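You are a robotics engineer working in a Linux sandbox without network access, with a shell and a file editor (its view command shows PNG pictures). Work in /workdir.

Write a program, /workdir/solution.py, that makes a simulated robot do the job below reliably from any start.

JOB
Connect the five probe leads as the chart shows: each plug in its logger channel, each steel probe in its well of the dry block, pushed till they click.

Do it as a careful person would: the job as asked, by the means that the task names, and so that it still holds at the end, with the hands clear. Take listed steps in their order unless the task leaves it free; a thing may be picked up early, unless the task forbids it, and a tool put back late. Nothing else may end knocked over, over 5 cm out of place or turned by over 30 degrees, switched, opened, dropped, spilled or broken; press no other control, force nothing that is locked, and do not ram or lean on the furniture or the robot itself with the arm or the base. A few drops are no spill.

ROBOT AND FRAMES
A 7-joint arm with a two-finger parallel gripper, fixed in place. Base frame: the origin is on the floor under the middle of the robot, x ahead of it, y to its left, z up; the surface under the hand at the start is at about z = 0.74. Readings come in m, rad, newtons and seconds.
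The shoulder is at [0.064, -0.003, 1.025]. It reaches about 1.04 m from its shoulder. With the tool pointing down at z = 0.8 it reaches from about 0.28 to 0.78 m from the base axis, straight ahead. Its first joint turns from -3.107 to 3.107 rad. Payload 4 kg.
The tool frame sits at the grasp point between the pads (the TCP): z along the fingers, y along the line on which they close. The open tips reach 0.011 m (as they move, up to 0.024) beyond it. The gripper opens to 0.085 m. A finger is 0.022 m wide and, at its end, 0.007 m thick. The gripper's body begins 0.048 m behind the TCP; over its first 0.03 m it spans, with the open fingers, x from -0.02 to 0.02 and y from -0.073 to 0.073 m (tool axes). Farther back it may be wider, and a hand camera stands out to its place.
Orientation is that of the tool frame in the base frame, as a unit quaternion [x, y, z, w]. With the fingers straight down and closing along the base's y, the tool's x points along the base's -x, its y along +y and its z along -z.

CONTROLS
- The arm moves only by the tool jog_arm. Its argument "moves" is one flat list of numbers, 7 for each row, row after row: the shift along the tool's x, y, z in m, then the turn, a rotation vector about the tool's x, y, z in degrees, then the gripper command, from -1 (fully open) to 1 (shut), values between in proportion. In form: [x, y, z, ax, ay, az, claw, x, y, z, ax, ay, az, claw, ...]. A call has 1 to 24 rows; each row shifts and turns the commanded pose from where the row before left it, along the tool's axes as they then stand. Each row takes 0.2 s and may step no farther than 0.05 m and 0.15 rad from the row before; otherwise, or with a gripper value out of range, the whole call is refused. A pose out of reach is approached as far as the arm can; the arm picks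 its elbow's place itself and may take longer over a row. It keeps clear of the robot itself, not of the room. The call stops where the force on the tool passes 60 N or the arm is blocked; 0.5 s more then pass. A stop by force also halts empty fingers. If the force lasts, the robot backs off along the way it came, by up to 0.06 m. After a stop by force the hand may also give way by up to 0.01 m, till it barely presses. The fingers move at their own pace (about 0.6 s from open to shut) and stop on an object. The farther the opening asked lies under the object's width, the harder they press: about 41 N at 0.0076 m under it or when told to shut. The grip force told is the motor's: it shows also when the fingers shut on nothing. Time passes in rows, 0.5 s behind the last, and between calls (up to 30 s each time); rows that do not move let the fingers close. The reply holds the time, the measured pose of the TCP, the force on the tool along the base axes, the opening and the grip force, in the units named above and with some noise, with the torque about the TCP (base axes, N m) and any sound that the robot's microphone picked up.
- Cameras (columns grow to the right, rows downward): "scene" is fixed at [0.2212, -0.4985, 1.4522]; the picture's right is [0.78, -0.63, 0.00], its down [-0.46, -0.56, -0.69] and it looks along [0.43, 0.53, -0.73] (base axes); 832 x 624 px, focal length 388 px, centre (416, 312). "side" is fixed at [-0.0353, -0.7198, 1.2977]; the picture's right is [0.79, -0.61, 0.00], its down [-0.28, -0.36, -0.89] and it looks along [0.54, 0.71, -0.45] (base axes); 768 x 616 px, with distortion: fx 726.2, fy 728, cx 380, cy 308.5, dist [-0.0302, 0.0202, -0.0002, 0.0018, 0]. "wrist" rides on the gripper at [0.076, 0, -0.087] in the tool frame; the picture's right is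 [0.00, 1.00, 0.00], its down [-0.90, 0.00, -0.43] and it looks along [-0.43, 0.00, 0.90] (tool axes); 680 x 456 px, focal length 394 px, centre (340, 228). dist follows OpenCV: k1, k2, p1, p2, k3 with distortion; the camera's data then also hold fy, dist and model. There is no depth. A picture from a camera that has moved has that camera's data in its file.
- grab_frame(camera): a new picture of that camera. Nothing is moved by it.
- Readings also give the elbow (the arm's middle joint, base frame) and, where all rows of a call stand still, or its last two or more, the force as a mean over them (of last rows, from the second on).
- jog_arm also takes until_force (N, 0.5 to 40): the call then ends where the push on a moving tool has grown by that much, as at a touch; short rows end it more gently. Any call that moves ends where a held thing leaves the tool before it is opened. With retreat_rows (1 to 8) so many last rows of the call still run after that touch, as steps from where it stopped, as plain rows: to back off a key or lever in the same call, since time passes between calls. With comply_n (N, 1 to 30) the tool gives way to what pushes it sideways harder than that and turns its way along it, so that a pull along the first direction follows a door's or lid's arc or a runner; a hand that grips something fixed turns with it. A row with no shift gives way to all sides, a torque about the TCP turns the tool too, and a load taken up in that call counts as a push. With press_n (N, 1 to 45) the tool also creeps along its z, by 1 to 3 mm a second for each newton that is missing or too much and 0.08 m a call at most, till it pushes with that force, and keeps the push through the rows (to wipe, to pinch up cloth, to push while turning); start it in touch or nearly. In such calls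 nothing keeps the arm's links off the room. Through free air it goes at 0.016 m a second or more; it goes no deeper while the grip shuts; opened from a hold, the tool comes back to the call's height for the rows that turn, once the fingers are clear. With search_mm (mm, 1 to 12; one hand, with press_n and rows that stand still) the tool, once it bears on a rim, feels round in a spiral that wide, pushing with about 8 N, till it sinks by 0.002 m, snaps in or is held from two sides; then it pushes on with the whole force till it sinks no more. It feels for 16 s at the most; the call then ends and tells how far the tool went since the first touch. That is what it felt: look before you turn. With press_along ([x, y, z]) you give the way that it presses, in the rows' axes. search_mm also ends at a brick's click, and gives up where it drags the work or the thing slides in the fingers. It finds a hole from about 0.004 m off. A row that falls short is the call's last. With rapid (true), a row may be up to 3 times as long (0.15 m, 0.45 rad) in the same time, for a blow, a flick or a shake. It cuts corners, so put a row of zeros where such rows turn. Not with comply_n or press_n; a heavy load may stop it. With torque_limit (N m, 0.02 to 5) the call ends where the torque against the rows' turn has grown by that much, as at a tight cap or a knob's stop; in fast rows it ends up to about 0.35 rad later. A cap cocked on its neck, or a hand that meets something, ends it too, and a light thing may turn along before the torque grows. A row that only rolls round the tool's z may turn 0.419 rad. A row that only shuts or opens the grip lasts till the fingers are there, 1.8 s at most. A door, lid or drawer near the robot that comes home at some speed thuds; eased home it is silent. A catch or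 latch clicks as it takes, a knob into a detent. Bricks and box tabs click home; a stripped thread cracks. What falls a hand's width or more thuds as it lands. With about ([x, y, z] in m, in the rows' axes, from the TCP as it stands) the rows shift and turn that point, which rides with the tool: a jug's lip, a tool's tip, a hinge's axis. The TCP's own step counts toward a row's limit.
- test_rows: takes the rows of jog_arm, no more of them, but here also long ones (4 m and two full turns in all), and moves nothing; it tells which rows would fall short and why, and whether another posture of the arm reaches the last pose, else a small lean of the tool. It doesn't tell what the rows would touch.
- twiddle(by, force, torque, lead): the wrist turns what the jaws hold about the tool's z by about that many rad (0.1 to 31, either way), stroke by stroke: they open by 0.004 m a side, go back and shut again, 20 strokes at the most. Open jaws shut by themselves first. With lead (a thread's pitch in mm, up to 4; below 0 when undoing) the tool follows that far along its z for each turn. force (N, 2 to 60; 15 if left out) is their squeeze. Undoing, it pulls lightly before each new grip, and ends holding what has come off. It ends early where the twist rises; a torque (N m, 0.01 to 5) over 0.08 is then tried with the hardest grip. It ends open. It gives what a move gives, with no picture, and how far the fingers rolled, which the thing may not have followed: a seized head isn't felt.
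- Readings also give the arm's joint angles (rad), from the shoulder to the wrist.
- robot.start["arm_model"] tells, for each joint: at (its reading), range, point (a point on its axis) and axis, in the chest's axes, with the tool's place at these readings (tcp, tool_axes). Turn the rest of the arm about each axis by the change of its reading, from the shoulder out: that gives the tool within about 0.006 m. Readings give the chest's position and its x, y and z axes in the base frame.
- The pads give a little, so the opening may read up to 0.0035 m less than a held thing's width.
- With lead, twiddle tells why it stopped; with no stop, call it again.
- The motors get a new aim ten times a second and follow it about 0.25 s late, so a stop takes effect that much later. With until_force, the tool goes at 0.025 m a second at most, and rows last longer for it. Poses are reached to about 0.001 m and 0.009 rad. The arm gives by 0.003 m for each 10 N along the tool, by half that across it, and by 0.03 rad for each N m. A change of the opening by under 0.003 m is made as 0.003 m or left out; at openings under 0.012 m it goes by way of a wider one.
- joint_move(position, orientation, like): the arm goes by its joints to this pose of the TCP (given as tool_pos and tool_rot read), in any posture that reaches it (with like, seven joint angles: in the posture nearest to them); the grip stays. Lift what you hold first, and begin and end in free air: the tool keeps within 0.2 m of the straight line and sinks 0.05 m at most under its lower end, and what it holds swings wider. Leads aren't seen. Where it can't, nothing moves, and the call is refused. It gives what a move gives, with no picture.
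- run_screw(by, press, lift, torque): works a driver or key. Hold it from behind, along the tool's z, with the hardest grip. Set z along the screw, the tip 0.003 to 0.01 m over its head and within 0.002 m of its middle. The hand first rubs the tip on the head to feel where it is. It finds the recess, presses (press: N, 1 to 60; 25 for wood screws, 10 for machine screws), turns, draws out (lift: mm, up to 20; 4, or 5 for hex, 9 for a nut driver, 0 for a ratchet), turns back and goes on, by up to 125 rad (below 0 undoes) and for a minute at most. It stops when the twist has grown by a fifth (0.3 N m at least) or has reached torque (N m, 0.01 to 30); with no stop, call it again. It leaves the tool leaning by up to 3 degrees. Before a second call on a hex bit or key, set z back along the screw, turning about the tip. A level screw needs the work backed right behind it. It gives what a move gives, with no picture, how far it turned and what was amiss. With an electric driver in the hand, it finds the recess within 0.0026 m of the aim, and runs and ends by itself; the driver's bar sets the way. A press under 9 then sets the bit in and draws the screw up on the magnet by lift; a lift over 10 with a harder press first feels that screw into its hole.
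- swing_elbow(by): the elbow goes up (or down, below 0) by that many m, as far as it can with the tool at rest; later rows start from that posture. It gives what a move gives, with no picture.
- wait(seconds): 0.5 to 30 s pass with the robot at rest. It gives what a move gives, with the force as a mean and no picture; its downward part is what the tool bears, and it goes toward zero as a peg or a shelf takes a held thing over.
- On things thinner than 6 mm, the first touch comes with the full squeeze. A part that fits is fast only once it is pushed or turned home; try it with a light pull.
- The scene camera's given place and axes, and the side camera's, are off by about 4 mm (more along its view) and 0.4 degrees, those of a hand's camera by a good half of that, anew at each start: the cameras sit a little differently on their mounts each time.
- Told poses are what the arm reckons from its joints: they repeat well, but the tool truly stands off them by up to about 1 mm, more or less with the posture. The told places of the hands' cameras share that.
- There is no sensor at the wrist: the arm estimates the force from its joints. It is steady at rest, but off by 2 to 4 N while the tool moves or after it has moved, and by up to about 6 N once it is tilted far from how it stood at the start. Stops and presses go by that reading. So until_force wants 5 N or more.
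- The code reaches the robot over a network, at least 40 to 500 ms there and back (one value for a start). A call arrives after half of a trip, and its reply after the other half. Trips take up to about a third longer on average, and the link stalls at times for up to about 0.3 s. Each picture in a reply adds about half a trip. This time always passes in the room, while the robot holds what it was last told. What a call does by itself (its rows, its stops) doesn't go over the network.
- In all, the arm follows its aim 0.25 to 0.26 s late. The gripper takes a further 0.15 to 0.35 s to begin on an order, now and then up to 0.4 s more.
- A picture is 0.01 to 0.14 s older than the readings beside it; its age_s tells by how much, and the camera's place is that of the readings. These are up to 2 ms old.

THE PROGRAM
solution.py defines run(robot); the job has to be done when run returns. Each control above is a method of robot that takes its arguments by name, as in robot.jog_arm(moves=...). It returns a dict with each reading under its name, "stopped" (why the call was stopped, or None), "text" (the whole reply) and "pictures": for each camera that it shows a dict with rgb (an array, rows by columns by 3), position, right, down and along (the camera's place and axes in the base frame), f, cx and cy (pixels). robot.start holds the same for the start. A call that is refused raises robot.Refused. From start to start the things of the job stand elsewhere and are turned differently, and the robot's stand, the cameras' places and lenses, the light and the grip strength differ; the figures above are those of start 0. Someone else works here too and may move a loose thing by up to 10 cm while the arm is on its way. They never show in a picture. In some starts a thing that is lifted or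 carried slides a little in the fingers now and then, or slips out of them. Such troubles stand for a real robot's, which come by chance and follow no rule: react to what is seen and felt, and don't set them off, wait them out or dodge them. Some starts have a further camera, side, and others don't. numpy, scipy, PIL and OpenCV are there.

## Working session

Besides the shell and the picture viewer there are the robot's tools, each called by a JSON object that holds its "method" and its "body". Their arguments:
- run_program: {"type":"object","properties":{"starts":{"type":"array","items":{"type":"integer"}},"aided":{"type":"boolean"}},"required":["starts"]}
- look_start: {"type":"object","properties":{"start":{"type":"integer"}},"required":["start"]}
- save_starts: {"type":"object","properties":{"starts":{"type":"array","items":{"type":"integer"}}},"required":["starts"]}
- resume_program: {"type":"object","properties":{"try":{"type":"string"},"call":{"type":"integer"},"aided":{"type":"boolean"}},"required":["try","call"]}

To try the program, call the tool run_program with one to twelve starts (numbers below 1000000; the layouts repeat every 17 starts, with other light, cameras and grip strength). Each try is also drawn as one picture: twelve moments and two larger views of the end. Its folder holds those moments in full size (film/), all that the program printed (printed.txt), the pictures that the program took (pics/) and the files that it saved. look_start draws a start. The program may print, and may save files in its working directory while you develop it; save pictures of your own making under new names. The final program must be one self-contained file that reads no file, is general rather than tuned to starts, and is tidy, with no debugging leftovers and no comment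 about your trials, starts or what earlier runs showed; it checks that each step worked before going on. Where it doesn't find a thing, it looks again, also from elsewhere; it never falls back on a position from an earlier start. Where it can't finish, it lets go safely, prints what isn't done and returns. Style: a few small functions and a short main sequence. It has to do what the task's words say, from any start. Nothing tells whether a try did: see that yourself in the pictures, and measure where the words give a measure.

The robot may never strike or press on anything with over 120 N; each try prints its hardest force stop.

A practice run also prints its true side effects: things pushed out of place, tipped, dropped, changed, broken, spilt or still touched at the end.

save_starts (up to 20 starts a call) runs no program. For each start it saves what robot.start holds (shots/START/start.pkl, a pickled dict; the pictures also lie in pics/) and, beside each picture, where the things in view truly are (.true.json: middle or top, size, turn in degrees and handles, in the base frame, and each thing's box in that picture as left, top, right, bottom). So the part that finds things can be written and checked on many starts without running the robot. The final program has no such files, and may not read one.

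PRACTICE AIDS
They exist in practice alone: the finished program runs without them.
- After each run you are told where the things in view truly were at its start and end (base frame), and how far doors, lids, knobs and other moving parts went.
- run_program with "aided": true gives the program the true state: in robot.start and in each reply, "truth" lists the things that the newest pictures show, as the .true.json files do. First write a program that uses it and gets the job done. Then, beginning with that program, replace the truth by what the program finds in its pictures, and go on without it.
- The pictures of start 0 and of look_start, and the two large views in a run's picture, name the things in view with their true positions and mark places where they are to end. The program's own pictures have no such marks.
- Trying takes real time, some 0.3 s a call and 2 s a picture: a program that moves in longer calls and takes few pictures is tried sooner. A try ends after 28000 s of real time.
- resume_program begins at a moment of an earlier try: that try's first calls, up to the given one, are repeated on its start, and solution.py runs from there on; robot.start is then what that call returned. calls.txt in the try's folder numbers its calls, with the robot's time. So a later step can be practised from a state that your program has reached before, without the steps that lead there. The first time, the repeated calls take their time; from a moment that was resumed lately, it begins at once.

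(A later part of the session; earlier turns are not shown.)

```bash
cd /workdir && cat src/a_base.py src/a_hand.py src/b_view.py src/c_boxes.py
```

```text
"""Connects five probe leads: each plug to its logger channel, each probe to its dry block well.

The hand camera finds the two boxes and the lead ends. An end is gripped by its barrel from above, with the
camera on the cable side, so that pin and socket can both be seen between the fingers.
Lengths are in metres and angles in radians.
"""
from collections import Counter
from contextlib import suppress
from dataclasses import dataclass, replace
from functools import cache
from itertools import combinations, permutations, product

import cv2
import numpy as np
from scipy.ndimage import map_coordinates
from scipy.optimize import least_squares, minimize
from scipy.spatial.transform import Rotation

TABLE = 0.74
UP = np.array([0.0, 0.0, 1.0])
COLOURS = ("red", "yellow", "green", "blue", "white")
OTHER = {"plug": "probe", "probe": "plug"}

BARREL_LENGTH, BARREL_RADIUS, BOOT_LENGTH, PIN_RADIUS = 0.030, 0.007, 0.010, 0.003
PIN_LENGTH = {"plug": 0.010, "probe": 0.040}
RIMS = ((-0.0407, 0.00175), (-0.0306, 0.0035), (-0.0005, 0.007))

LABELS = {"plug": "12345", "probe": "ABCDE"}
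BOX_WIDTH, BOX_DEPTH = 0.2, 0.1
BOX_HEIGHT = {"plug": 0.087, "probe": 0.102}
SOCKET_Z, SOCKET_PITCH, SOCKET_RADIUS = TABLE + 0.042, 0.04, 0.0032

CHART_WIDTH, CHART_HEIGHT, CHART_FOOT, CHART_SLOPE = 0.42, 0.30, 0.006, np.radians(60)
CHART_ROWS, CHART_COLUMN, BAR_LENGTH = 0.222 - 0.03 * np.arange(5), 0.137, 0.193

CLEAR_HEIGHT, HANG_HEIGHT = TABLE + 0.31, TABLE + 0.62
HANG_OFFSET = 0.06
GRIP_BEHIND, GRIP_TILT, GRIP_OPENING = 0.02, 0.14, 0.024

FINGERS_MIDDLE = np.array([0.011, 0.0, -0.008])
CAMERA_PLACE = np.array([0.0755, 0.0, -0.0868])
CAMERA_AXES = np.array([[0.0, 1.0, 0.0], [-0.90283, 0.0, -0.43], [-0.43, 0.0, 0.90283]])


# ---------------------------------------------------------------- geometry

def unit(v):
    return v / np.linalg.norm(v, axis=-1, keepdims=True)


def heading(yaw, pitch=0.0):
    return np.array([np.cos(yaw) * np.cos(pitch), np.sin(yaw) * np.cos(pitch), np.sin(pitch)])


def left_of(yaw):
    return heading(yaw + np.pi / 2)


def yaw_of(v):
    return np.arctan2(v[1], v[0])


def nearest_turn(angle, to):
    return to + (angle - to + np.pi) % (2 * np.pi) - np.pi


def at_height(point, z):
    return np.concatenate([np.asarray(point)[..., :2], np.full(np.shape(point)[:-1] + (1,), z)], axis=-1)


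def flat_distance(a, b):
    return np.linalg.norm((np.asarray(a) - b)[..., :2], axis=-1)


def sample(image, uv):
    return map_coordinates(image, [uv[..., 1], uv[..., 0]], order=1, mode="nearest")


def blur(image, sigma):
    return cv2.GaussianBlur(image, (0, 0), sigma)


def ramp(x, low, high):
    return np.clip((x - low) / (high - low), 0, 1)


def peak(values):
    """The index of the maximum, with its fraction."""
    top = np.clip(values.argmax(), 1, len(values) - 2)
    before, middle, after = values[top - 1:top + 2]
    return top + np.clip((before - after) / min(2 * (before - 2 * middle + after), -1e-9), -1, 1)


def climb(score, start, steps):
    """The nearby maximum of score, and the score there."""
    start, steps = np.asarray(start, float), np.asarray(steps, float)
    simplex = np.vstack([np.zeros(len(steps)), np.eye(len(steps))])
    best = minimize(lambda u: -score(start + u * steps), simplex[0], method="Nelder-Mead",
                    options={"initial_simplex": simplex, "xatol": 0.02, "fatol": 1e-4})
    return start + best.x * steps, -best.fun
# ---------------------------------------------------------------- the hand's shape

def finger_reach(opening):
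    return np.interp(opening, [0.026, 0.055, 0.085], [0.024, 0.020, 0.011])


def hand_parts(opening):
    """The hand as convex parts in the tool frame, each given by two level rectangles (x0, x1, y0, y1, z)."""
    gap, tip, knuckle = opening / 2, finger_reach(opening), np.interp(opening, [0.024, 0.085], [0.065, 0.074])
    finger = [[(-0.011, 0.011, gap, gap + 0.007, tip), (-0.012, 0.012, gap, gap + 0.014, tip - 0.039)],
              [(-0.02, 0.02, gap + 0.002, gap + 0.014, tip - 0.039), (-0.02, 0.02, 0.005, 0.02, -0.08)],
              [(-0.014, 0.014, gap + 0.003, gap + 0.029, tip - 0.044), (-0.014, 0.014, 0.02, knuckle, -0.065)],
              [(-0.02, 0.02, 0.02, knuckle, -0.065), (-0.038, 0.038, 0, 0.05, -0.095)]]
    body = [[(-0.038, 0.038, -0.038, 0.038, -0.095), (-0.048, 0.048, -0.048, 0.048, -0.3)],
            [(-0.057, -0.035, -0.017, 0.017, z) for z in (-0.082, -0.115)],
            [(0.063, 0.098, -0.017, 0.017, z) for z in (-0.082, -0.118)],
            [(0.035, 0.08, -0.045, 0.045, z) for z in (-0.135, -0.165)]]
    parts = np.array([[[(x, y, r[4]) for x, y in ((r[0], r[2]), (r[1], r[2]), (r[1], r[3]), (r[0], r[3]))] for r in part]
                      for part in finger + finger + body])
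    parts[:len(finger), ..., 1] *= -1
    return parts


def hand_points(opening):
    """Points along the edges of the hand's parts, in the tool frame."""
    rings = np.linspace(*hand_parts(opening).swapaxes(0, 1), 6)
    return np.linspace(rings, np.roll(rings, 1, axis=2), 3, endpoint=False).reshape(-1, 3)
# ---------------------------------------------------------------- pictures

@dataclass
class Lens:
    """What is learnt about the hand camera: its shift and turn on the mount, and the colour of the table in it."""
    mount: np.ndarray
    table_colour: np.ndarray


class View:
    """A picture of the hand camera, with the tool's pose."""
    HUES = {"red": (30, 18), "yellow": (76, 14), "green": (168, 25), "blue": (256, 11)}

    def __init__(self, picture, lens, opening):
        self.rgb = picture["rgb"].astype(np.float32)
        self.grey = self.rgb.mean(axis=2)
        self.f, self.centre = picture["f"], np.array([picture["cx"], picture["cy"]]) - 0.5
        told = np.array([picture["right"], picture["down"], picture["along"]])
        self.tool_axes = Rotation.from_matrix(told.T @ CAMERA_AXES).as_matrix()
        self.tool_place = picture["position"] - self.tool_axes @ CAMERA_PLACE
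        self.opening = opening
        self.use(lens)
        self.clear_of_fingers = cv2.erode(self.clear_of([]), np.ones((7, 7)))

    def use(self, lens):
        self.lens, self.masks = lens, {}
        self.place = self.from_tool(CAMERA_PLACE + lens.mount[:3])
        self.axes = Rotation.from_rotvec(lens.mount[3:]).as_matrix() @ CAMERA_AXES @ self.tool_axes.T
        return self

    def from_tool(self, points):
        return self.tool_place + points @ self.tool_axes.T

    def project(self, points):
        q = (points - self.place) @ self.axes.T
        return q[..., :2] / np.maximum(q[..., 2:], 1e-3) * self.f + self.centre

    def ray(self, uv):
        xy = (np.asarray(uv, float) - self.centre) / self.f
        return np.concatenate([xy, np.ones_like(xy[..., :1])], axis=-1) @ self.axes

    def on_level(self, uv, z):
        ray = self.ray(uv)
        return self.place + ray * (z - self.place[2]) / np.minimum(ray[..., 2:], -1e-3)

    def pixels_per_metre(self, point):
        return self.f / ((point - self.place) @ self.axes[2])

    def contains(self, uv, margin=0):
        return np.all((uv >= margin) & (uv <= np.array(self.grey.shape[::-1]) - 1 - margin), axis=-1)

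    def warp(self, image, points):
        """The image's values at a grid of points in the room; zero outside the picture."""
        uv = self.project(points).astype(np.float32)
        return cv2.remap(image, uv[..., 0], uv[..., 1], cv2.INTER_LINEAR)

    def clear_of(self, solids):
        """1 where the picture shows neither the fingers nor one of the solids (each given by its corners)."""
        clear = np.ones(self.grey.shape, np.uint8)
        for corners in [*self.from_tool(hand_parts(self.opening)[:8].reshape(-1, 8, 3)), *solids]:
            ahead = np.linspace(corners[:, None], corners, 12).reshape(-1, 3)
            ahead = ahead[(ahead - self.place) @ self.axes[2] > 0.01]
            if len(ahead):
                cv2.fillConvexPoly(clear, cv2.convexHull(np.int32(self.project(ahead))), 0)
        return cv2.erode(clear, np.ones((7, 7)))

    def hue_and_saturation(self):
        if "hue" not in self.masks:
            r, g, b = np.moveaxis(blur(self.rgb, 0.7) / self.lens.table_colour.astype(np.float32), 2, 0)
            u, v = r - g, (r + g - 2 * b) / 3 ** 0.5
            self.masks["hue"] = np.degrees(np.arctan2(v, u)), np.hypot(u, v) / (r + g + b + 0.15)
        return self.masks["hue"]

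    def mask(self, colour):
        """How much each pixel shows that colour, from 0 to 1. White is what stands out narrow, bright and pale."""
        if colour not in self.masks:
            hue, saturation = self.hue_and_saturation()
            if colour == "white":
                size = int(0.026 * self.f / (self.place[2] - TABLE)) * 2 + 1
                ground = np.float32(cv2.medianBlur(np.uint8(self.grey), size))
                bright = ramp(blur(self.grey, 0.7), 1.05 * ground + 5, np.minimum(1.4 * ground, 215 + ground / 6) + 7)
                self.masks[colour] = bright * ramp(saturation, 0.14, 0.09)
            else:
                middle, width = self.HUES[colour]
                off = np.abs((hue - middle + 180) % 360 - 180)
                self.masks[colour] = ramp(saturation, 0.06, 0.22) * ramp(off, width + 5, width - 5)
        return self.masks[colour]

    def clutter(self, colour):
        """How much each pixel shows a lead of another colour."""
        return np.max([self.mask(other) for other in COLOURS if other != colour], axis=0)

    def table_likeness(self):
        if "table" not in self.masks:
            ratios = blur(self.rgb, 1.5) / self.lens.table_colour.astype(np.float32)
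            self.masks["table"] = ramp(self.hue_and_saturation()[1], 0.09, 0.04) * ramp(ratios.mean(axis=2), 0.45, 0.75)
        return self.masks["table"]


def table_colour(views):
    """The typical colour of the greyish, well lit pixels."""
    rgb = np.vstack([blur(v.rgb, 2)[:270:4, ::4].reshape(-1, 3) for v in views])
    grey = rgb.mean(axis=1)
    return np.median(rgb[(grey > 75) & (grey < 190) & (np.ptp(rgb, axis=1) < 0.35 * grey)], axis=0)


def grid(origin, across, along, half_across, half_along, step):
    """Points in rows and columns round origin; columns run across."""
    a, b = (np.arange(-round(h / step), round(h / step) + 1) * step for h in (half_across, half_along))
    return origin + a[None, :, None] * across + b[:, None, None] * along
# ---------------------------------------------------------------- the logger and the dry block

@dataclass
class Box:
    """The logger (takes plugs) or the dry block (takes probes): its middle socket and the way that pins go in."""
    takes: str
    middle: np.ndarray
    yaw: float

    def socket(self, index):
        return self.middle + np.multiply.outer(2 - np.asarray(index), left_of(self.yaw)) * SOCKET_PITCH

    def moved(self, change):
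        return Box(self.takes, self.middle + [change[0], change[1], 0], self.yaw + change[2])

    def corners(self, margin=0.0):
        return np.array([at_height(self.middle + heading(self.yaw) * a + left_of(self.yaw) * b, z)
                         for a in (-margin, BOX_DEPTH + margin)
                         for b in (-BOX_WIDTH / 2 - margin, BOX_WIDTH / 2 + margin)
                         for z in (TABLE, TABLE + BOX_HEIGHT[self.takes] + margin)])

    def distance(self, points):
        offset = points - self.middle
        gaps = np.stack([np.abs(offset @ heading(self.yaw) - BOX_DEPTH / 2) - BOX_DEPTH / 2,
                         np.abs(offset @ left_of(self.yaw)) - BOX_WIDTH / 2,
                         points[..., 2] - TABLE - BOX_HEIGHT[self.takes]], axis=-1)
        return np.linalg.norm(np.maximum(gaps, 0), axis=-1) + np.minimum(gaps.max(axis=-1), 0)


def glyph(character):
    """The character in narrow bold print, 22 mm high, at two pixels a millimetre."""
    canvas = np.zeros((200, 200), np.uint8)
    cv2.putText(canvas, character, (40, 150), cv2.FONT_HERSHEY_SIMPLEX, 5, 1, 1)
    x, y, width, height = cv2.boundingRect(canvas)
    strokes = cv2.resize(np.float32(canvas[y:y + height, x:x + width]), (round(16 * width / 70), 38), interpolation=cv2.INTER_AREA)
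    margin = 36 - strokes.shape[1]
    strokes = np.pad(np.float32(strokes > 0), ((7, 7), (margin // 2, margin - margin // 2)))
    return blur(cv2.dilate(strokes, cv2.getStructuringElement(cv2.MORPH_ELLIPSE, (7, 7))), 1.5)


def fine_detail(image):
    detail = blur(image, 1) - blur(image, 3)
    return detail / np.sqrt(blur(detail ** 2, 6) + 9)


@cache
def printed_top(takes):
    """The vent slots and the sockets' labels on a box's top, at a pixel a millimetre, the front edge below."""
    across, behind = np.meshgrid(np.arange(-95, 96), np.arange(94, 3, -1))
    slots = ramp(np.abs(across % 9.85 - 4.925), 2.65, 1.65) * (np.abs(across) < 78) * ramp(np.abs(behind - 69.3), 19.5, 18.5)
    half_width, ink = (10, -1) if takes == "plug" else (13, 1)
    labels = np.zeros((91, 191))
    for index, label in enumerate(LABELS[takes]):
        column = 15 + 40 * index
        labels[67:89, column - half_width:column + half_width + 1] = cv2.resize(glyph(label), (2 * half_width + 1, 22))
    return fine_detail(np.float32(100 * (ink * labels - slots)))


def seen_print(view, points):
    return fine_detail(view.warp(view.rgb, points)[..., 2]) * view.warp(view.clear_of_fingers, points)


def seen_top(view, box, margin=0.0):
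    """What the view shows where printed_top would lie, and that far round it."""
    middle = at_height(box.middle + heading(box.yaw) * 0.049, TABLE + BOX_HEIGHT[box.takes])
    return seen_print(view, grid(middle, -left_of(box.yaw), -heading(box.yaw), 0.095 + margin, 0.045 + margin, 0.001))


def labels_agree(view, box):
    """Whether the labels over the sockets show where they should, rather than some sockets further along."""
    seen = seen_print(view, grid(box.middle + 0.027 * UP, -left_of(box.yaw), -UP, 0.195, 0.017, 0.001))
    match = cv2.matchTemplate(seen, printed_top(box.takes)[66:], cv2.TM_CCORR).max(axis=0)
    return abs(match.argmax() - 100) < 6


def top_likeness(view, box):
    """How well the view shows the box's top there: the slots and the labels count alike."""
    pairs = zip(*(np.split(top, [55]) for top in (seen_top(view, box), printed_top(box.takes))))
    return np.mean([np.sum(seen * printed) / np.sqrt(np.sum(seen ** 2) * np.sum(printed ** 2) + 1) for seen, printed in pairs])


def find_top(view, box, reach, turn):
    """The likeness and the box that fit the view best, within that reach and turn of the given box."""
    def best_shift(angle):
        turned = box.moved([0, 0, angle])
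        match = cv2.matchTemplate(seen_top(view, turned, reach), printed_top(box.takes), cv2.TM_CCORR)
        along, across = reach - np.array(np.unravel_index(match.argmax(), match.shape)) * 0.001
        return match.max(), [*(along * heading(turned.yaw) + across * left_of(turned.yaw))[:2], angle]

    start = max(map(best_shift, np.arange(-turn, turn, 0.035)))[1]
    change, likeness = climb(lambda change: top_likeness(view, box.moved(change)), start, [0.001, 0.001, 0.01])
    return likeness, box.moved(change)


def find_hole(view, place, yaw, reach):
    """The pixel of the empty socket that lies within reach of place, or None."""
    step, rim = 0.00025, 0.0055
    points = grid(place, left_of(yaw), UP, rim + reach, rim + reach, step)
    if not view.contains(view.project(points)).all():
        return None
    radii = np.linalg.norm(grid(np.zeros(3), heading(0), UP, rim, rim, step), axis=2)
    disc = blur(np.float32(radii > SOCKET_RADIUS), 0.7 / view.pixels_per_metre(place) / step)
    match = cv2.matchTemplate(blur(view.warp(view.grey, points), 1), disc, cv2.TM_CCOEFF_NORMED)
    row, column = np.unravel_index(match.argmax(), match.shape)
    if match.max() < 0.75 or not (0 < row < len(match) - 1 and 0 < column < len(match) - 1):
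        return None
    near = match[row - 1:row + 2, column - 1:column + 2]
    peak = [index + (a - c) / (2 * (a - 2 * b + c)) for index, (a, b, c) in ((column, near[1]), (row, near[:, 1]))]
    across, up = (np.array(peak) - (len(match) - 1) / 2) * step
    return view.project(place + across * left_of(yaw) + up * UP)


def sightings(views, box, reach):
    """(view, socket number, pixel) for each empty socket that a view shows from in front."""
    found = []
    for view in views:
        for index in range(5):
            if unit(box.socket(index) - view.place) @ heading(box.yaw) > 0.35:
                pixel = find_hole(view, box.socket(index), box.yaw, reach)
                if pixel is not None:
                    found.append((view, index, pixel))
    return found


def finger_column(views):
    """The column of the hand camera's pictures in which FINGERS_MIDDLE shows: the fingers are mirror images about it."""
    view, step = views[0], 0.0002
    points = view.from_tool(grid(FINGERS_MIDDLE, left_of(0), UP, 0.06, 0.016, step))
    edges = np.median([np.abs(np.gradient(blur(view.warp(np.log(v.grey + 20), points), 1), axis=1)) for v in views], axis=0)
    edges = edges.mean(axis=0) * (np.abs(np.abs(np.arange(-300, 301) * step) - view.opening / 2 - 0.002) < 0.008)
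    return view.project(view.from_tool(FINGERS_MIDDLE + left_of(0) * (peak(np.convolve(edges, edges)) - 600) * step / 2))[0]


def adjust(boxes, seen, views, lens):
    """The boxes' poses and the camera's seat that best explain the sightings (one list a box) and the fingers."""
    def unpack(x):
        return [box.moved(x[6 + 3 * i:9 + 3 * i]) for i, box in enumerate(boxes)], replace(lens, mount=x[:6])

    def misses(x):
        trial_boxes, trial_lens = unpack(x)
        pixels = [view.use(trial_lens).project(box.socket(index)) - pixel
                  for box, found in zip(trial_boxes, seen) for view, index, pixel in found]
        fingers = views[0].use(trial_lens).project(views[0].from_tool(FINGERS_MIDDLE))[:1] - column
        return np.concatenate(pixels + [5 * fingers, x[:3] / 0.003, x[3:6] / 0.003])

    column = finger_column(views)
    return unpack(least_squares(misses, np.r_[lens.mount, np.zeros(3 * len(boxes))], loss="soft_l1", x_scale=0.001).x)
```

```bash
cd /workdir && cat src/d_ends.py src/e_chart.py src/f_arm.py
```

```text
# ---------------------------------------------------------------- the ends of the leads

@dataclass
class End:
    """A plug or probe: the middle of its barrel and the way that its pin points."""
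    colour: str
    middle: np.ndarray
    yaw: float
    quality: float = 0.0

    def patch(self, half_across, half_along, step=0.001, ahead=0.0):
        return grid(self.middle + ahead * heading(self.yaw), left_of(self.yaw), heading(self.yaw), half_across, half_along, step)


def outline_contrast(view, mask, middle, yaw):
    """By how much the mask is stronger just inside a barrel's outline than just outside."""
    axis, ray = heading(yaw), unit(middle - view.place)
    side, forward = unit(np.cross(axis, ray)), unit(axis - (axis @ ray) * ray)
    bulge = np.cross(side, axis) * -np.sign(axis @ ray)
    flank = np.linspace(-0.011, 0.011, 5)[:, None] * axis + BARREL_RADIUS * side
    face = BARREL_LENGTH / 2 * axis + 0.0055 * (np.outer([-0.8, -0.6, 0.6, 0.8], side) + np.outer([0.6, 0.8, 0.8, 0.6], bulge))
    outward = 0.002 * np.repeat([side, forward], [5, 4], axis=0)
    inside, outside = (sample(mask, view.project(middle + np.multiply.outer([1, -1], np.vstack([flank, face]) + sign * outward)))
                       for sign in (-1, 1))
    return np.mean(inside - outside)


def tail_evidence(view, end):
    """How well the dark boot, and then a thin line of the lead's colour, show behind the barrel."""
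    boot = end.patch(0.008, 0.004, ahead=-BARREL_LENGTH / 2 - 0.005)
    light = cv2.blur(view.warp(view.rgb, boot).max(axis=2), (3, 3))
    darkness = 1 - light[:, 7:10].min() / (light[:, [0, -1]].mean(axis=0).max() + 1)
    cable = view.warp(view.mask(end.colour), end.patch(0.007, 0.003, ahead=-BARREL_LENGTH / 2 - 0.016))
    return darkness + 0.5 * np.mean(cable[:, 3:12].max(axis=1) - cable[:, [0, -1]].min(axis=1))


def fit_end(view, mask, guess):
    """The end whose barrel the mask shows about there and at that height, or None."""
    z, scale = guess.middle[2], view.pixels_per_metre(guess.middle)
    (x, y, yaw), contrast = climb(lambda p: outline_contrast(view, mask, at_height(p, z), p[2]),
                                  [*guess.middle[:2], guess.yaw], [0.002, 0.002, 0.1])
    ends = [End(guess.colour, np.array([x, y, z]), yaw + turn) for turn in (0, np.pi)]
    tails = [tail_evidence(view, end) for end in ends]
    if contrast < np.interp(scale, [800, 1600], [0.4, 0.48]) or max(tails) < 0.5:
        return None
    return replace(ends[np.argmax(tails)], quality=contrast * (0.2 + np.ptp(tails)) * scale)


def barrel_mask(view, colour):
    """The colour's mask, carried on under other cables."""
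    size = int(0.004 * view.f / (view.place[2] - TABLE)) * 2 + 3
    closed = cv2.morphologyEx(view.mask(colour), cv2.MORPH_CLOSE, cv2.getStructuringElement(cv2.MORPH_ELLIPSE, (size, size)))
    return np.maximum(view.mask(colour), closed * cv2.dilate(view.clutter(colour), np.ones((5, 5))))


def find_ends(view, colour, clear, z=TABLE + BARREL_RADIUS):
    """The ends of that colour which lie with their middles at height z, in the clear part of the picture."""
    mask = barrel_mask(view, colour)
    thickness = cv2.distanceTransform(np.uint8(mask > 0.4) * clear, cv2.DIST_L2, 5)
    seeds = view.on_level(np.argwhere(thickness > 2)[:, ::-1], z)
    radii = thickness[thickness > 2] / view.pixels_per_metre(seeds)
    patches = cv2.connectedComponents(np.uint8(thickness > 2))[1][thickness > 2]
    fitting = (radii > 0.0036) & ~np.isin(patches, patches[radii > 0.016]) & (np.linalg.norm(seeds - view.place, axis=1) < 0.72)
    seeds = seeds[fitting][np.argsort(np.abs(radii[fitting] - BARREL_RADIUS))]
    mask, guesses, found = blur(mask, 1.2), [], []
    while len(seeds) and len(guesses) < 60:
        middle = seeds[flat_distance(seeds, seeds[0]) < 0.011].mean(axis=0)
        seeds = seeds[flat_distance(seeds, seeds[0]) > 0.011]
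        contrast, yaw = max((outline_contrast(view, mask, middle, yaw), yaw) for yaw in np.arange(12) * np.pi / 12)
        guesses.append(End(colour, middle, yaw, contrast))
    for guess in sorted(guesses, key=lambda guess: -guess.quality)[:8]:
        end = fit_end(view, mask, guess) if guess.quality > 0.2 else None
        if end and all(flat_distance(end.middle, other.middle) > 0.012 for other in found):
            found += [end] * int(view.warp(clear, end.patch(0.005, 0.02, 0.005)).all())
    return found
# ---------------------------------------------------------------- the chart

@dataclass
class Chart:
    """The leaning board: the middle of its lower edge, and the way that its reader faces."""
    foot: np.ndarray
    yaw: float

    def at(self, right, up):
        return self.foot - right * left_of(self.yaw) + up * heading(self.yaw, CHART_SLOPE)

    def corners(self):
        return np.array([self.at(side * CHART_WIDTH / 2, up) for side in (-1, 1) for up in (0, CHART_HEIGHT)])

    def distance(self, points):
        """From the board and the space under it, where its stand is."""
        offset = points - self.foot
        return np.max([offset @ heading(self.yaw, CHART_SLOPE + np.pi / 2), -offset @ heading(self.yaw),
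                       np.abs(offset @ left_of(self.yaw)) - CHART_WIDTH / 2,
                       points[..., 2] - self.at(0, CHART_HEIGHT)[2]], axis=0)


def find_bar(view, colour):
    """The row of that colour's bar and the chart that it lies on, or None.

    The word on the bar may cut it in two. The bar's length tells its distance.
    """
    pieces = cv2.findContours(np.uint8(view.mask(colour) > 0.5), cv2.RETR_EXTERNAL, cv2.CHAIN_APPROX_SIMPLE)[0]
    pieces = [piece for piece in pieces if cv2.contourArea(piece) > 100]
    for parts in [*combinations(pieces, 2), *combinations(pieces, 1)]:
        middle, (length, width), angle = cv2.minAreaRect(np.vstack(parts))
        if length < width:
            length, width, angle = width, length, angle + 90
        ends = middle + np.outer([-0.5, 0.5], heading(np.radians(angle))[:2]) * (length + 0.5)
        if length < 80 or not 5 < length / (width + 1) < 14 or not view.contains(ends, 5).all():
            continue
        rays = view.ray(ends) / -view.ray(ends)[:, 2:]
        ends = view.place + rays * BAR_LENGTH / np.linalg.norm(rays[1] - rays[0])
        ups = CHART_ROWS - (ends[0, 2] - TABLE - CHART_FOOT) / np.sin(CHART_SLOPE)
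        row = np.abs(ups).argmin()
        if abs(ups[row]) < 0.012 and sum(map(cv2.contourArea, parts)) > 0.5 * length * width:
            yaw = yaw_of(ends[1] - ends[0]) + np.pi / 2
            yaw += np.pi * (heading(yaw) @ (ends[0] - view.place) < 0)
            foot = ends.mean(axis=0) - CHART_ROWS[row] * heading(yaw, CHART_SLOPE)
            return row, Chart(at_height(foot, TABLE + CHART_FOOT), yaw)
    return None


def read_column(view, chart, right, characters):
    """For each row, which of the characters stands in that column; None if that is in doubt."""
    scores = []
    for up in CHART_ROWS:
        points = grid(chart.at(right, up), -left_of(chart.yaw), -heading(chart.yaw, CHART_SLOPE), 0.017, 0.017, 0.0005)
        if not view.warp(view.clear_of_fingers, points[12:-12, 12:-12]).all():
            return None
        ink = -view.warp(view.grey, points)
        scores.append([cv2.matchTemplate(ink, glyph(c), cv2.TM_CCOEFF_NORMED).max() for c in characters])
    ranked = sorted((np.array(scores)[range(5), order].sum(), order) for order in permutations(range(5)))
    return ranked[-1][1] if ranked[-1][0] > max(2.5, ranked[-2][0] + 0.04) else None


def read_chart(view):
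    """The chart and the socket number for each (colour, "plug" or "probe"), or None."""
    bars = [find_bar(view, colour) for colour in COLOURS[:4]]
    if None in bars or len({row for row, _ in bars}) < 4:
        return None
    rows, charts = zip(*bars)
    rows += tuple(set(range(5)) - set(rows))
    chart = Chart(np.mean([c.foot for c in charts], axis=0), yaw_of(sum(heading(c.yaw) for c in charts)))
    columns = {"plug": read_column(view, chart, -CHART_COLUMN, LABELS["plug"]),
               "probe": read_column(view, chart, CHART_COLUMN, LABELS["probe"])}
    if None in columns.values():
        return None
    return chart, {(colour, kind): columns[kind][row] for colour, row in zip(COLOURS, rows) for kind in columns}
# ---------------------------------------------------------------- the arm

@dataclass
class Pose:
    """The tool: its -x points along yaw, tilt leans the fingers that way and roll turns them about that line."""
    place: np.ndarray
    yaw: float
    tilt: float = 0.0
    roll: float = 0.0

    @staticmethod
    def of(place, axes, near):
        yaw, roll, lean_back = Rotation.from_matrix(axes * [-1, 1, -1]).as_euler("ZXY")
        return Pose(place, nearest_turn(yaw, near), -lean_back, roll)

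    @property
    def axes(self):
        return Rotation.from_euler("ZXY", [self.yaw, self.roll, -self.tilt]).as_matrix() * [-1, 1, -1]

    def shifted(self, by):
        return replace(self, place=self.place + by)

    def at_height(self, z):
        return replace(self, place=at_height(self.place, z))

    def from_tool(self, points):
        return self.place + points @ self.axes.T


class Mishap(Exception):
    """A step did not work."""


class Arm:
    """The robot's controls in terms of poses. Yaw is counted on through full turns, as the last joint is."""
    UPPER_ARM, FOREARM, WRIST_TO_TOOL = 0.4208, 0.3143, 0.3095

    def __init__(self, robot):
        self.robot, self.reading, self.claw, self.snaps = robot, robot.start, -1.0, 0
        self.shoulder = robot.start["chest position"] + at_height(robot.start["arm_model"]["point"][0], 0)

    @property
    def pose(self):
        place, axes = np.array(self.reading["tool_pos"]), Rotation.from_quat(self.reading["tool_rot"]).as_matrix()
        return Pose.of(place, axes, self.azimuth(place) + self.reading["joint angles"][6] - np.pi)

    @property
    def force(self):
        return np.array(self.reading["wrist_force"])

    @property
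    def opening(self):
        return self.reading["opening"]

    def azimuth(self, place):
        return yaw_of(place - self.shoulder)

    def polar(self, radius, azimuth, z):
        return at_height(self.shoulder + radius * heading(azimuth), z)

    def strain(self, pose):
        """Infinite out of reach with the elbow up; else how near the upper arm is to upright, where it may flip over."""
        fingers = pose.axes[:, 2]
        wrist = pose.place - self.WRIST_TO_TOOL * fingers - self.shoulder
        span = np.linalg.norm(wrist)
        if not 0.255 < span < 0.722:
            return np.inf
        upper, fore = (np.arccos((span ** 2 + near ** 2 - far ** 2) / (2 * span * near))
                       for near, far in permutations((self.UPPER_ARM, self.FOREARM)))
        rise = np.arcsin(wrist[2] / span)
        return max(rise + upper - 1.47, 0) if heading(yaw_of(wrist), rise - fore) @ fingers > np.cos(1.85) else np.inf

    def leaned(self, pose):
        """The pose, with the fingers leaning from or to the shoulder as little as takes the strain off the arm."""
        best, least = pose, np.inf
        for lean in sorted(np.arange(-20, 55) * 0.02, key=abs):
            if abs(lean) >= least:
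                break
            turn = Rotation.from_rotvec(-lean * left_of(self.azimuth(pose.place))).as_matrix()
            leaning = Pose.of(pose.place, turn @ pose.axes, pose.yaw)
            cost = abs(lean) + 8 * self.strain(leaning)
            if cost < least:
                best, least = leaning, cost
        return best

    def wound(self, pose, near=None):
        """The pose with the count of turns that suits the last joint, and if that allows, is close to near."""
        def cost(yaw):
            last_joint = yaw - self.azimuth(pose.place) + np.pi
            return 8 * max(abs(last_joint) - 2.9, 0) + 0.4 * abs(yaw - (self.pose.yaw if near is None else near))

        return replace(pose, yaw=min(pose.yaw + 2 * np.pi * np.arange(-3, 4), key=cost))

    def eased(self, yaw, place):
        """The yaw closest to this one and to the present one that leaves the last joint well inside its range."""
        return np.clip(nearest_turn(yaw, self.pose.yaw), self.azimuth(place) - 2 * np.pi + 0.4, self.azimuth(place) - 0.4)

    def between(self, start, goal, step, swing=False):
        """Poses a row apart from start to goal: along a straight line, or swinging round the shoulder."""
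        ends = np.array([[*p.place, p.yaw, p.tilt, p.roll, flat_distance(p.place, self.shoulder), self.azimuth(p.place)]
                         for p in (start, goal)])
        change = ends[1] - ends[0]
        length = np.linalg.norm([change[2], change[6], change[7] * ends[:, 6].max()] if swing else change[:3])
        count = int(max(length / step, np.abs(change[3:6]).sum() / 0.14)) + 1
        return [Pose(self.polar(v[6], v[7], v[2]) if swing else v[:3], *v[3:6])
                for v in np.linspace(*ends, count + 1)[1:]]

    def jog(self, rows, **options):
        """Runs the rows; False if they were stopped or fell short."""
        for first in range(0, len(rows), 24):
            moves = [value for row in rows[first:first + 24] for value in (*map(float, row), self.claw)]
            self.reading = self.robot.jog_arm(moves=moves, **options)
            self.snaps += "snap" in str(self.reading.get("heard"))
            if self.reading["stopped"] or "out of reach" in self.reading["text"]:
                return False
        return True

    def go(self, *goals, step=0.045, **options):
        """Goes straight through the goals; False if it was stopped."""
        poses = [self.pose]
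        for goal in goals:
            poses += self.between(poses[-1], goal, step)
        return self.jog([[*(b.place - a.place) @ a.axes, *Rotation.from_matrix(a.axes.T @ b.axes).as_rotvec(degrees=True)]
                         for a, b in zip(poses, poses[1:])], **options)

    def fly(self, *goals, step=0.04, swing=False):
        """Goes through free air, leaning where the reach asks for it."""
        for _ in range(2):
            poses = [self.pose]
            for goal in goals:
                poses += self.between(poses[-1], goal, step, swing)
            if self.go(*map(self.leaned, poses[1:])):
                return
            if self.reading["stopped"]:
                break
            with suppress(self.robot.Refused):
                self.reading = self.robot.swing_elbow(by=0.3)
            goals = goals[np.argmin([np.linalg.norm(goal.place - self.pose.place) for goal in goals]):]
        raise Mishap(f"the arm did not get through ({self.reading['stopped'] or 'out of reach'})")

    def travel(self, goal):
        """With an empty hand: goes up over everything on the table, round to the goal and down to it."""
        height = max(goal.place[2], CLEAR_HEIGHT)
        if abs(self.reading["joint angles"][0] - self.azimuth(self.pose.place)) > 1.5:
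            self.take_stance()
        if self.pose.place[2] < CLEAR_HEIGHT - 0.01:
            self.fly(self.pose.at_height(CLEAR_HEIGHT))
        self.fly(goal.at_height(height), goal, swing=True)

    def take_stance(self):
        """Brings the arm into the posture that all later moves start from: elbow up, hand high."""
        self.fly(self.pose.at_height(max(self.pose.place[2], TABLE + 0.38)))
        for azimuth in np.clip(self.azimuth(self.pose.place), -0.6, 1.1) + np.array([0, -0.4, 0.4, -0.8]):
            pose = Pose(self.polar(0.38, azimuth, TABLE + 0.38), azimuth - 0.5)
            with suppress(self.robot.Refused):
                self.reading = self.robot.joint_move(position=pose.place.tolist(), like=[azimuth, 0.2, 0, 1.6, 0, 1.3, 2.6],
                                                     orientation=Rotation.from_matrix(pose.axes).as_quat().tolist())
                return

    def settle(self, goal):
        """Corrects the last small miss of the goal."""
        for _ in range(3):
            if np.abs(self.pose.place - goal.place).max() > 0.0005:
                self.go(goal)
        if np.abs(self.pose.place - goal.place).max() > 0.002 or np.abs(self.pose.axes - goal.axes).max() > 0.03:
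            raise Mishap("the arm fell short of its goal")

    @property
    def holding(self):
        return self.claw > 0.9 and self.opening > 0.002

    def release(self):
        """Opens the fingers, after lowering what they hold till it bears."""
        if self.holding:
            self.go(self.pose.at_height(TABLE + 0.026), step=0.01, until_force=7)
        self.open_to(GRIP_OPENING)

    def open_to(self, width):
        self.claw = 1 - 2 * float(width) / 0.085
        self.jog([np.zeros(6)])

    def view(self, lens):
        return View(self.robot.grab_frame(camera="wrist")["pictures"]["wrist"], lens, self.opening)
```

```bash
cd /workdir && cat src/g_bench.py src/g_hold.py src/h_grasp.py
```

```text
# ---------------------------------------------------------------- looking over the bench

class Bench:
    """What has been found on the table, and for each end that is in its socket whether it has clicked."""

    def __init__(self):
        self.lens = Lens(np.zeros(6), np.ones(3))
        self.boxes, self.chart, self.wiring, self.edge = {}, None, {}, None
        self.seated, self.views, self.misses = {}, [], []
        self.suspects, self.combings, self.presses = set(), Counter(), Counter()

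    @property
    def facing(self):
        return yaw_of(sum(heading(box.yaw) for box in self.boxes.values()))

    def at(self, left, behind, z=TABLE):
        """A place reckoned from the middle between the two rows of sockets."""
        middle = np.mean([box.middle for box in self.boxes.values()], axis=0)
        return at_height(middle + np.multiply.outer(left, left_of(self.facing)) + np.multiply.outer(behind, heading(self.facing)), z)

    def socket(self, colour, kind):
        return self.boxes[kind].socket(self.wiring[colour, kind])

    def loose(self, colour):
        return [kind for kind in OTHER if (colour, kind) not in self.seated]

    def solids(self):
        return [thing.corners() for thing in (*self.boxes.values(), self.chart)]

    def clearance(self, points):
        return np.min([thing.distance(points) for thing in (*self.boxes.values(), self.chart)], axis=0)

    def inside_edge(self, points):
        place, yaw = self.edge
        return (points - place) @ heading(yaw)

    def aside(self, points):
        return np.abs((points - self.at(0, 0)) @ left_of(self.facing))

    def on_table(self, points):
        return (np.abs(self.inside_edge(points) - 0.28) < 0.3) & (self.aside(points) < 0.65)


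def look_at(arm, bench, point, height, yaw=None):
    """A view from that height with the point in the part of the picture above the fingers."""
    yaw = arm.eased(arm.azimuth(point) if yaw is None else yaw, point)
    place = point + heading(yaw) * (CAMERA_PLACE[0] - 0.25 * (height - CAMERA_PLACE[2] - point[2]))
    arm.travel(Pose(arm.polar(max(flat_distance(place, arm.shoulder), 0.28), arm.azimuth(place), height), yaw))
    return arm.view(bench.lens)


def find_box(arm, views, takes):
    """The box that the views show best, or None."""
    places = [at_height(view.on_level(view.centre - [0, 70], TABLE + BOX_HEIGHT[takes]), SOCKET_Z) for view in views]
    likeness, box = max((find_top(view, Box(takes, place, arm.azimuth(place)), 0.25, 1.2) for view, place in zip(views, places)),
                        key=lambda found: found[0])
    return box if likeness > 0.5 else None


def check_box(arm, bench, takes):
    """Notes where a box stands now; returns a near view of it."""
    for height, left in ((0.25, 0), (0.27, 0.04), (0.4, 0), (0.25, 0), (0.27, -0.04), (0.45, 0.1), (0.25, 0)):
        before = bench.boxes[takes]
        view = look_at(arm, bench, before.middle + left * left_of(before.yaw), TABLE + height, before.yaw)
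        likeness, box = find_top(view, before, 0.13, 0.6)
        if likeness > 0.5:
            bench.boxes[takes] = box
            if height < 0.3 and flat_distance(box.middle, before.middle) < 0.02:
                return view
    raise Mishap(f"the box for the {takes}s was lost from sight")


def face_views(arm, bench, box):
    """Views of a box's sockets from in front, at two heights."""
    views = []
    for ahead, height in ((0.07, 0.26), (0.05, 0.16)):
        place = at_height(box.middle - ahead * heading(box.yaw), TABLE + height)
        (arm.fly if views else arm.travel)(Pose(place, arm.eased(box.yaw, place), 0.1))
        views.append(arm.view(bench.lens))
    return views


def find_boxes(arm, bench):
    """Finds both boxes, and from their sockets how the camera sits on its mount."""
    views = []
    for radius, first in ((0.38, 1.1), (0.55, 1.1), (0.3, 0.75), (0.47, 1.45)):
        views += [look_at(arm, bench, arm.polar(radius, first - turn, TABLE), TABLE + 0.38) for turn in (0, 0.7, 1.4)]
        bench.boxes = {takes: bench.boxes.get(takes) or find_box(arm, views[-3:], takes) for takes in OTHER}
        if all(bench.boxes.values()):
            break
    else:
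        raise Mishap("the logger and the dry block were not both found")
    bench.lens.table_colour = table_colour(views)
    for takes in ("probe", "plug"):
        views += [check_box(arm, bench, takes), *face_views(arm, bench, bench.boxes[takes])]
    boxes = list(bench.boxes.values())
    for reach in (0.007, 0.003):
        boxes, bench.lens = adjust(boxes, [sightings(views, box, reach) for box in boxes], views, bench.lens)
        views = [view.use(bench.lens) for view in views]
    bench.boxes = {box.takes: box for box in boxes}


def study_chart(arm, bench):
    for left, behind, height in ((0, 0.04, 0.38), (0.07, 0.02, 0.38), (-0.07, 0.02, 0.38), (0, 0, 0.33),
                                 (0.14, 0, 0.38), (-0.14, 0, 0.38), (0, -0.06, 0.42), (0, 0.08, 0.42)):
        yaw = min(bench.facing, arm.azimuth(bench.at(left, behind)) - 0.1)
        place = bench.at(left, behind, TABLE + height) + (bench.facing - yaw) * 0.25 * left_of(yaw)
        arm.travel(arm.wound(Pose(place, yaw, 0.62)))
        found = read_chart(arm.view(bench.lens))
        if found:
            bench.chart, bench.wiring = found
            return
    raise Mishap("the chart could not be read")


def top_view(bench, views, image_of, points):
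    """The mean, over the views that show each point, of what image_of makes of them; NaN where none does."""
    weights = [view.warp(np.float32(view.clear_of(bench.solids())), points)
               / np.linalg.norm(points - view.place, axis=-1) ** 4 for view in views]
    total = sum(weights)
    return sum(w * view.warp(image_of(view), points) for w, view in zip(weights, views)) / np.where(total, total, np.nan)


def find_front_edge(bench):
    """The line in front of the boxes where the table's colour ends: a place on it and the way inward."""
    best = (-np.inf, None)
    for yaw in bench.facing + np.radians(np.arange(-20, 21, 2)):
        points = grid(bench.at(0, -0.2), left_of(yaw), heading(yaw), 0.45, 0.15, 0.005)
        likeness = top_view(bench, bench.views, View.table_likeness, points)
        steps = np.nansum(likeness[4:] - likeness[:-4], axis=1)
        best = max(best, (steps.max(), (points[steps.argmax() + 3, 90], yaw)), key=lambda found: found[0])
    return best[1]


def survey(arm, bench, wider=False):
    """Takes new views of the table beside and in front of the boxes."""
    stations = [(0.36, 0.1), (0.33, -0.08), (0, -0.1), (-0.33, -0.08), (-0.36, 0.1)]
    if wider:
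        stations = [(0.4, 0.25), (0.5, 0.05), (0.2, 0.1), (0.15, -0.12), (-0.15, -0.12), (-0.2, 0.1), (-0.5, 0.05), (-0.4, 0.25)]
    if (arm.pose.place - bench.at(0, 0)) @ left_of(bench.facing) < 0:
        stations.reverse()
    arm.open_to(0.085)
    bench.views = bench.views * wider + [look_at(arm, bench, bench.at(*station), CLEAR_HEIGHT) for station in stations]
    bench.edge = bench.edge or find_front_edge(bench)


def loose_ends(bench, colour, views):
    """The ends of that lead that lie on the table, the clearest first."""
    groups = []
    found = [end for view in views for end in find_ends(view, colour, view.clear_of(bench.solids()))]
    for end in sorted(found, key=lambda e: -e.quality):
        group = next((g for g in groups if flat_distance(g[0].middle, end.middle) < 0.013), None)
        if group:
            group.append(end)
        elif bench.on_table(end.middle) and bench.clearance(end.middle) > 0:
            groups.append([end])
    return sorted((replace(g[0], quality=sum(e.quality for e in g)) for g in groups), key=lambda e: -e.quality)
# ---------------------------------------------------------------- an end in the fingers

@dataclass
class Hold:
    """An end in the fingers: the front of its barrel in the tool frame, and the tool's tilt at which it lies level."""
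    colour: str
    kind: str
    front: np.ndarray
    tilt: float

    def pose_for(self, tip, yaw, tilt, roll=0.0):
        """The tool's pose that puts the pin's tip at that place."""
        pose = Pose(np.zeros(3), yaw, tilt, roll)
        return replace(pose, place=tip - pose.from_tool(self.point(PIN_LENGTH[self.kind], 0)))

    def point(self, ahead, out, turn=0.0):
        """In the tool frame: ahead of the barrel's front, and out from its axis at that turn from the top."""
        forward, left, up = Pose(np.zeros(3), 0, self.tilt).axes
        ahead, out, turn = (np.asarray(x)[..., None] for x in (ahead, out, turn))
        return self.front + ahead * forward + out * (np.cos(turn) * up + np.sin(turn) * left)


def long_pin_edges(view, hold):
    """How clearly two edges, a pin's width apart, show where only a probe's pin reaches."""
    points = view.from_tool(hold.point(np.arange(0.015, 0.031, 0.0005)[:, None], np.arange(-13, 14) * PIN_RADIUS / 10, np.pi / 2))
    light = view.warp(np.log(view.rgb + 60), points)
    edges = np.linalg.norm(np.median(light[:, 4:] - light[:, :-4], axis=0), axis=1)
    return np.sqrt(edges[:4].max() * edges[-4:].max())


def unrolled(view, hold, image, aheads, radius):
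    """The image along the top of the held end: a row for each of aheads."""
    return view.warp(image, view.from_tool(hold.point(aheads[:, None], radius, np.linspace(-0.85, 0.85, 15))))


def measure_hold(view, hold):
    """The hold as the picture shows it, from the two edges of the black boot and the front of the barrel."""
    step = 0.00025
    aheads = np.arange(-0.012, 0.012, step)
    light = np.log(view.rgb.max(axis=2) + 10)
    rear, neck = (np.gradient(blur(unrolled(view, hold, light, aheads + ahead, radius), 1.2).mean(axis=1))
                  for ahead, radius in RIMS[:2])
    boot = np.argmax(cv2.dilate(neck, np.ones((13, 1))).ravel() - rear)
    near = np.abs(np.arange(len(aheads)) - boot) <= 7
    tint = view.grey if hold.colour == "white" else view.mask(hold.colour) * np.ptp(view.rgb, axis=2)
    fall, change = (np.gradient(blur(unrolled(view, hold, image, aheads + RIMS[2][0], RIMS[2][1]), 1.2), axis=0)
                    for image in (tint, view.rgb))
    nose = np.abs(np.arange(len(aheads)) - np.median(fall, axis=1).argmin()) <= 5
    edges = [peak(-rear * near), peak(neck * near), peak(np.median(np.linalg.norm(change, axis=2), axis=1) * nose)]
    rims = np.array(RIMS).T
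    rows = view.project(view.from_tool(hold.point(rims[0] + aheads[0] + np.array(edges) * step, rims[1])))[:, 1]

    def changed(x):
        turned = replace(hold, tilt=hold.tilt + x[2])
        return replace(turned, front=hold.front + hold.point(-GRIP_BEHIND, 0) - turned.point(-GRIP_BEHIND, 0) + [x[0], 0, x[1]])

    def misses(x):
        return np.r_[(view.project(view.from_tool(changed(x).point(*rims)))[:, 1] - rows) / 0.5, x / [0.002, 0.001, 0.1]]

    return changed(least_squares(misses, np.zeros(3), x_scale=0.001).x)
# ---------------------------------------------------------------- taking hold

@dataclass
class Grasp:
    """A way to take an end. It is direct if the end, held so, can go into its socket."""
    end: End
    pose: Pose
    direct: bool
    cost: float


def grip_pose(end, behind, left, turn, tilt, roll):
    """The fingers astride the barrel with their tips just above the table, and how far along them the barrel lies."""
    pose = Pose(np.zeros(3), end.yaw + turn, tilt, roll)
    point = end.middle - heading(end.yaw) * (behind - BARREL_LENGTH / 2) + left * left_of(end.yaw)
    depth = (BARREL_RADIUS - 0.001 + pose.from_tool(hand_points(GRIP_OPENING))[:, 2].min()) / pose.axes[2, 2]
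    return replace(pose, place=point - depth * pose.axes[:, 2]), depth


def crowding(bench, views, end):
    """For places back from the barrel's front: the best sideways shift, and how much of the fingers' room is then taken up."""
    points, lefts = end.patch(0.025, 0.03), np.arange(-25, 26)
    others, own = (np.nan_to_num(top_view(bench, views, image_of, points))
                   for image_of in (lambda view: view.clutter(end.colour), lambda view: view.mask(end.colour)))
    taken = np.maximum(others, own * (np.abs(lefts) > 12))
    for behind in (20, 25, 11, 4, 31):
        crowded, left = min((taken[33 - behind:58 - behind, np.abs(np.abs(lefts - left) - 15.5) < 7].mean() + 0.002 * abs(left), left)
                            for left in range(-3, 4))
        yield behind / 1000, left / 1000, crowded


def plan_grasp(arm, bench, views, end):
    """The best way to take the end, or None. Places where a grasp has failed count against it."""
    hand, found = hand_points(GRIP_OPENING), []
    for (behind, left, crowded), turn, tilt, roll in product(crowding(bench, views, end), (0, np.pi),
                                                             (GRIP_TILT, 0.25, 0.36, 0.48, 0, -0.15, -0.3, -0.45),
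                                                             (0, 0.08, -0.08, 0.16, -0.16, 0.25, -0.25)):
        pose, depth = grip_pose(end, behind, left, turn, tilt, roll)
        if depth < 0.026 and not arm.strain(pose) and flat_distance(pose.place, arm.shoulder) > 0.18:
            room = bench.clearance(pose.from_tool(hand)).min()
            direct = turn == 0 and tilt >= GRIP_TILT and depth < 0.0225 and GRIP_BEHIND <= behind < 0.03
            missed = sum(2 + 4 * (gap < 0.006) for gap in (flat_distance(pose.place, miss) for miss in bench.misses) if gap < 0.03)
            cost = (3 * (not direct) + 300 * abs(depth - 0.0195) + 100 * max(0.01 - room, 0) + 100 * abs(behind - GRIP_BEHIND)
                    + 80 * crowded + missed)
            found += [Grasp(end, pose, direct, cost)] * int(room > 0.003)
    best = min(found, key=lambda grasp: grasp.cost, default=None)
    return best and replace(best, pose=arm.wound(best.pose, arm.azimuth(best.pose.place) - np.pi))


def covering(bench, views, colour):
    """How clearly another lead lies across this one: its colour shows in a gap of this one's."""
    shifts = [np.int32(np.round(gap * heading(turn)[:2])) for turn in np.arange(8) * np.pi / 8 for gap in (4, 7, 10)]
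    count = 0
    for view in views:
        own, other = view.mask(colour) * view.clear_of(bench.solids()), np.maximum(view.clutter(colour) - view.mask(colour), 0)
        between = np.max([np.minimum(np.roll(own, s, (0, 1)), np.roll(own, -s, (0, 1))) for s in shifts], axis=0)
        count += bench.on_table(view.on_level(np.argwhere(between * other > 0.25)[:, ::-1], TABLE)).sum()
    return count


def look_closely(arm, bench, grasp):
    """The grasp planned anew from a view of the end from just above; from farther ahead if something hides it."""
    ahead = 0
    for _ in range(4):
        arm.travel(grasp.pose.shifted((0.11 + ahead) * UP + ahead * heading(grasp.pose.yaw)))
        view = arm.view(bench.lens)
        ends = find_ends(view, grasp.end.colour, view.clear_of(bench.solids()))
        end = min(ends, key=lambda e: flat_distance(e.middle, grasp.end.middle), default=None)
        anew = end and flat_distance(end.middle, grasp.end.middle) < 0.03 and plan_grasp(arm, bench, [view], end)
        if not anew and ahead:
            break
        if not anew:
            ahead = 0.03
        elif heading(anew.pose.yaw) @ heading(grasp.pose.yaw) > 0.95 and flat_distance(anew.pose.place, grasp.pose.place) < 0.02:
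            return replace(anew, pose=replace(anew.pose, yaw=nearest_turn(anew.pose.yaw, grasp.pose.yaw)))
        else:
            grasp = anew
    bench.misses.append(grasp.pose.place)
    raise Mishap(f"an end of the {grasp.end.colour} lead cannot be taken where it was seen")


def check_held(arm):
    if abs(arm.opening - 2 * BARREL_RADIUS) > 0.002:
        raise Mishap("the fingers do not hold a barrel")


def take(arm, bench, grasp):
    """Closes the fingers on the end where it lies; returns the grasp as it was made."""
    arm.open_to(GRIP_OPENING)
    grasp = look_closely(arm, bench, grasp)
    goal = grasp.pose
    bench.misses.append(goal.place)
    if arm.go(goal.shifted(0.1 * UP), goal.shifted(0.016 * UP), step=0.01, until_force=9):
        arm.settle(goal.shifted(0.016 * UP))
        arm.go(goal, step=0.004, until_force=7)
    if arm.pose.place[2] > goal.place[2] + 0.003:
        raise Mishap(f"the fingers did not get down to the {grasp.end.colour} lead")
    arm.open_to(0)
    check_held(arm)
    bench.misses.pop()
    return replace(grasp, pose=arm.pose)


def lift(arm, bench, grasp):
    """Lifts the end and tells, unless the lead's other end is seated already, whether it is the plug or the probe."""
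    end, taken = grasp.end, grasp.pose
    front = (end.middle + heading(end.yaw) * BARREL_LENGTH / 2 - taken.place) @ taken.axes * [1, 0, 1]
    kinds = bench.loose(end.colour)
    hold, edges = Hold(end.colour, kinds[0], front, taken.tilt), []
    arm.fly(taken.shifted(0.02 * UP), step=0.007)
    if len(kinds) == 1 or not grasp.direct:
        return hold
    for height in (0.03, 0.06, 0.1):
        arm.fly(taken.shifted(height * UP), step=0.015)
        edges.append(long_pin_edges(arm.view(bench.lens), hold))
    return replace(hold, kind="probe" if np.median(edges) > 0.065 else "plug")
```

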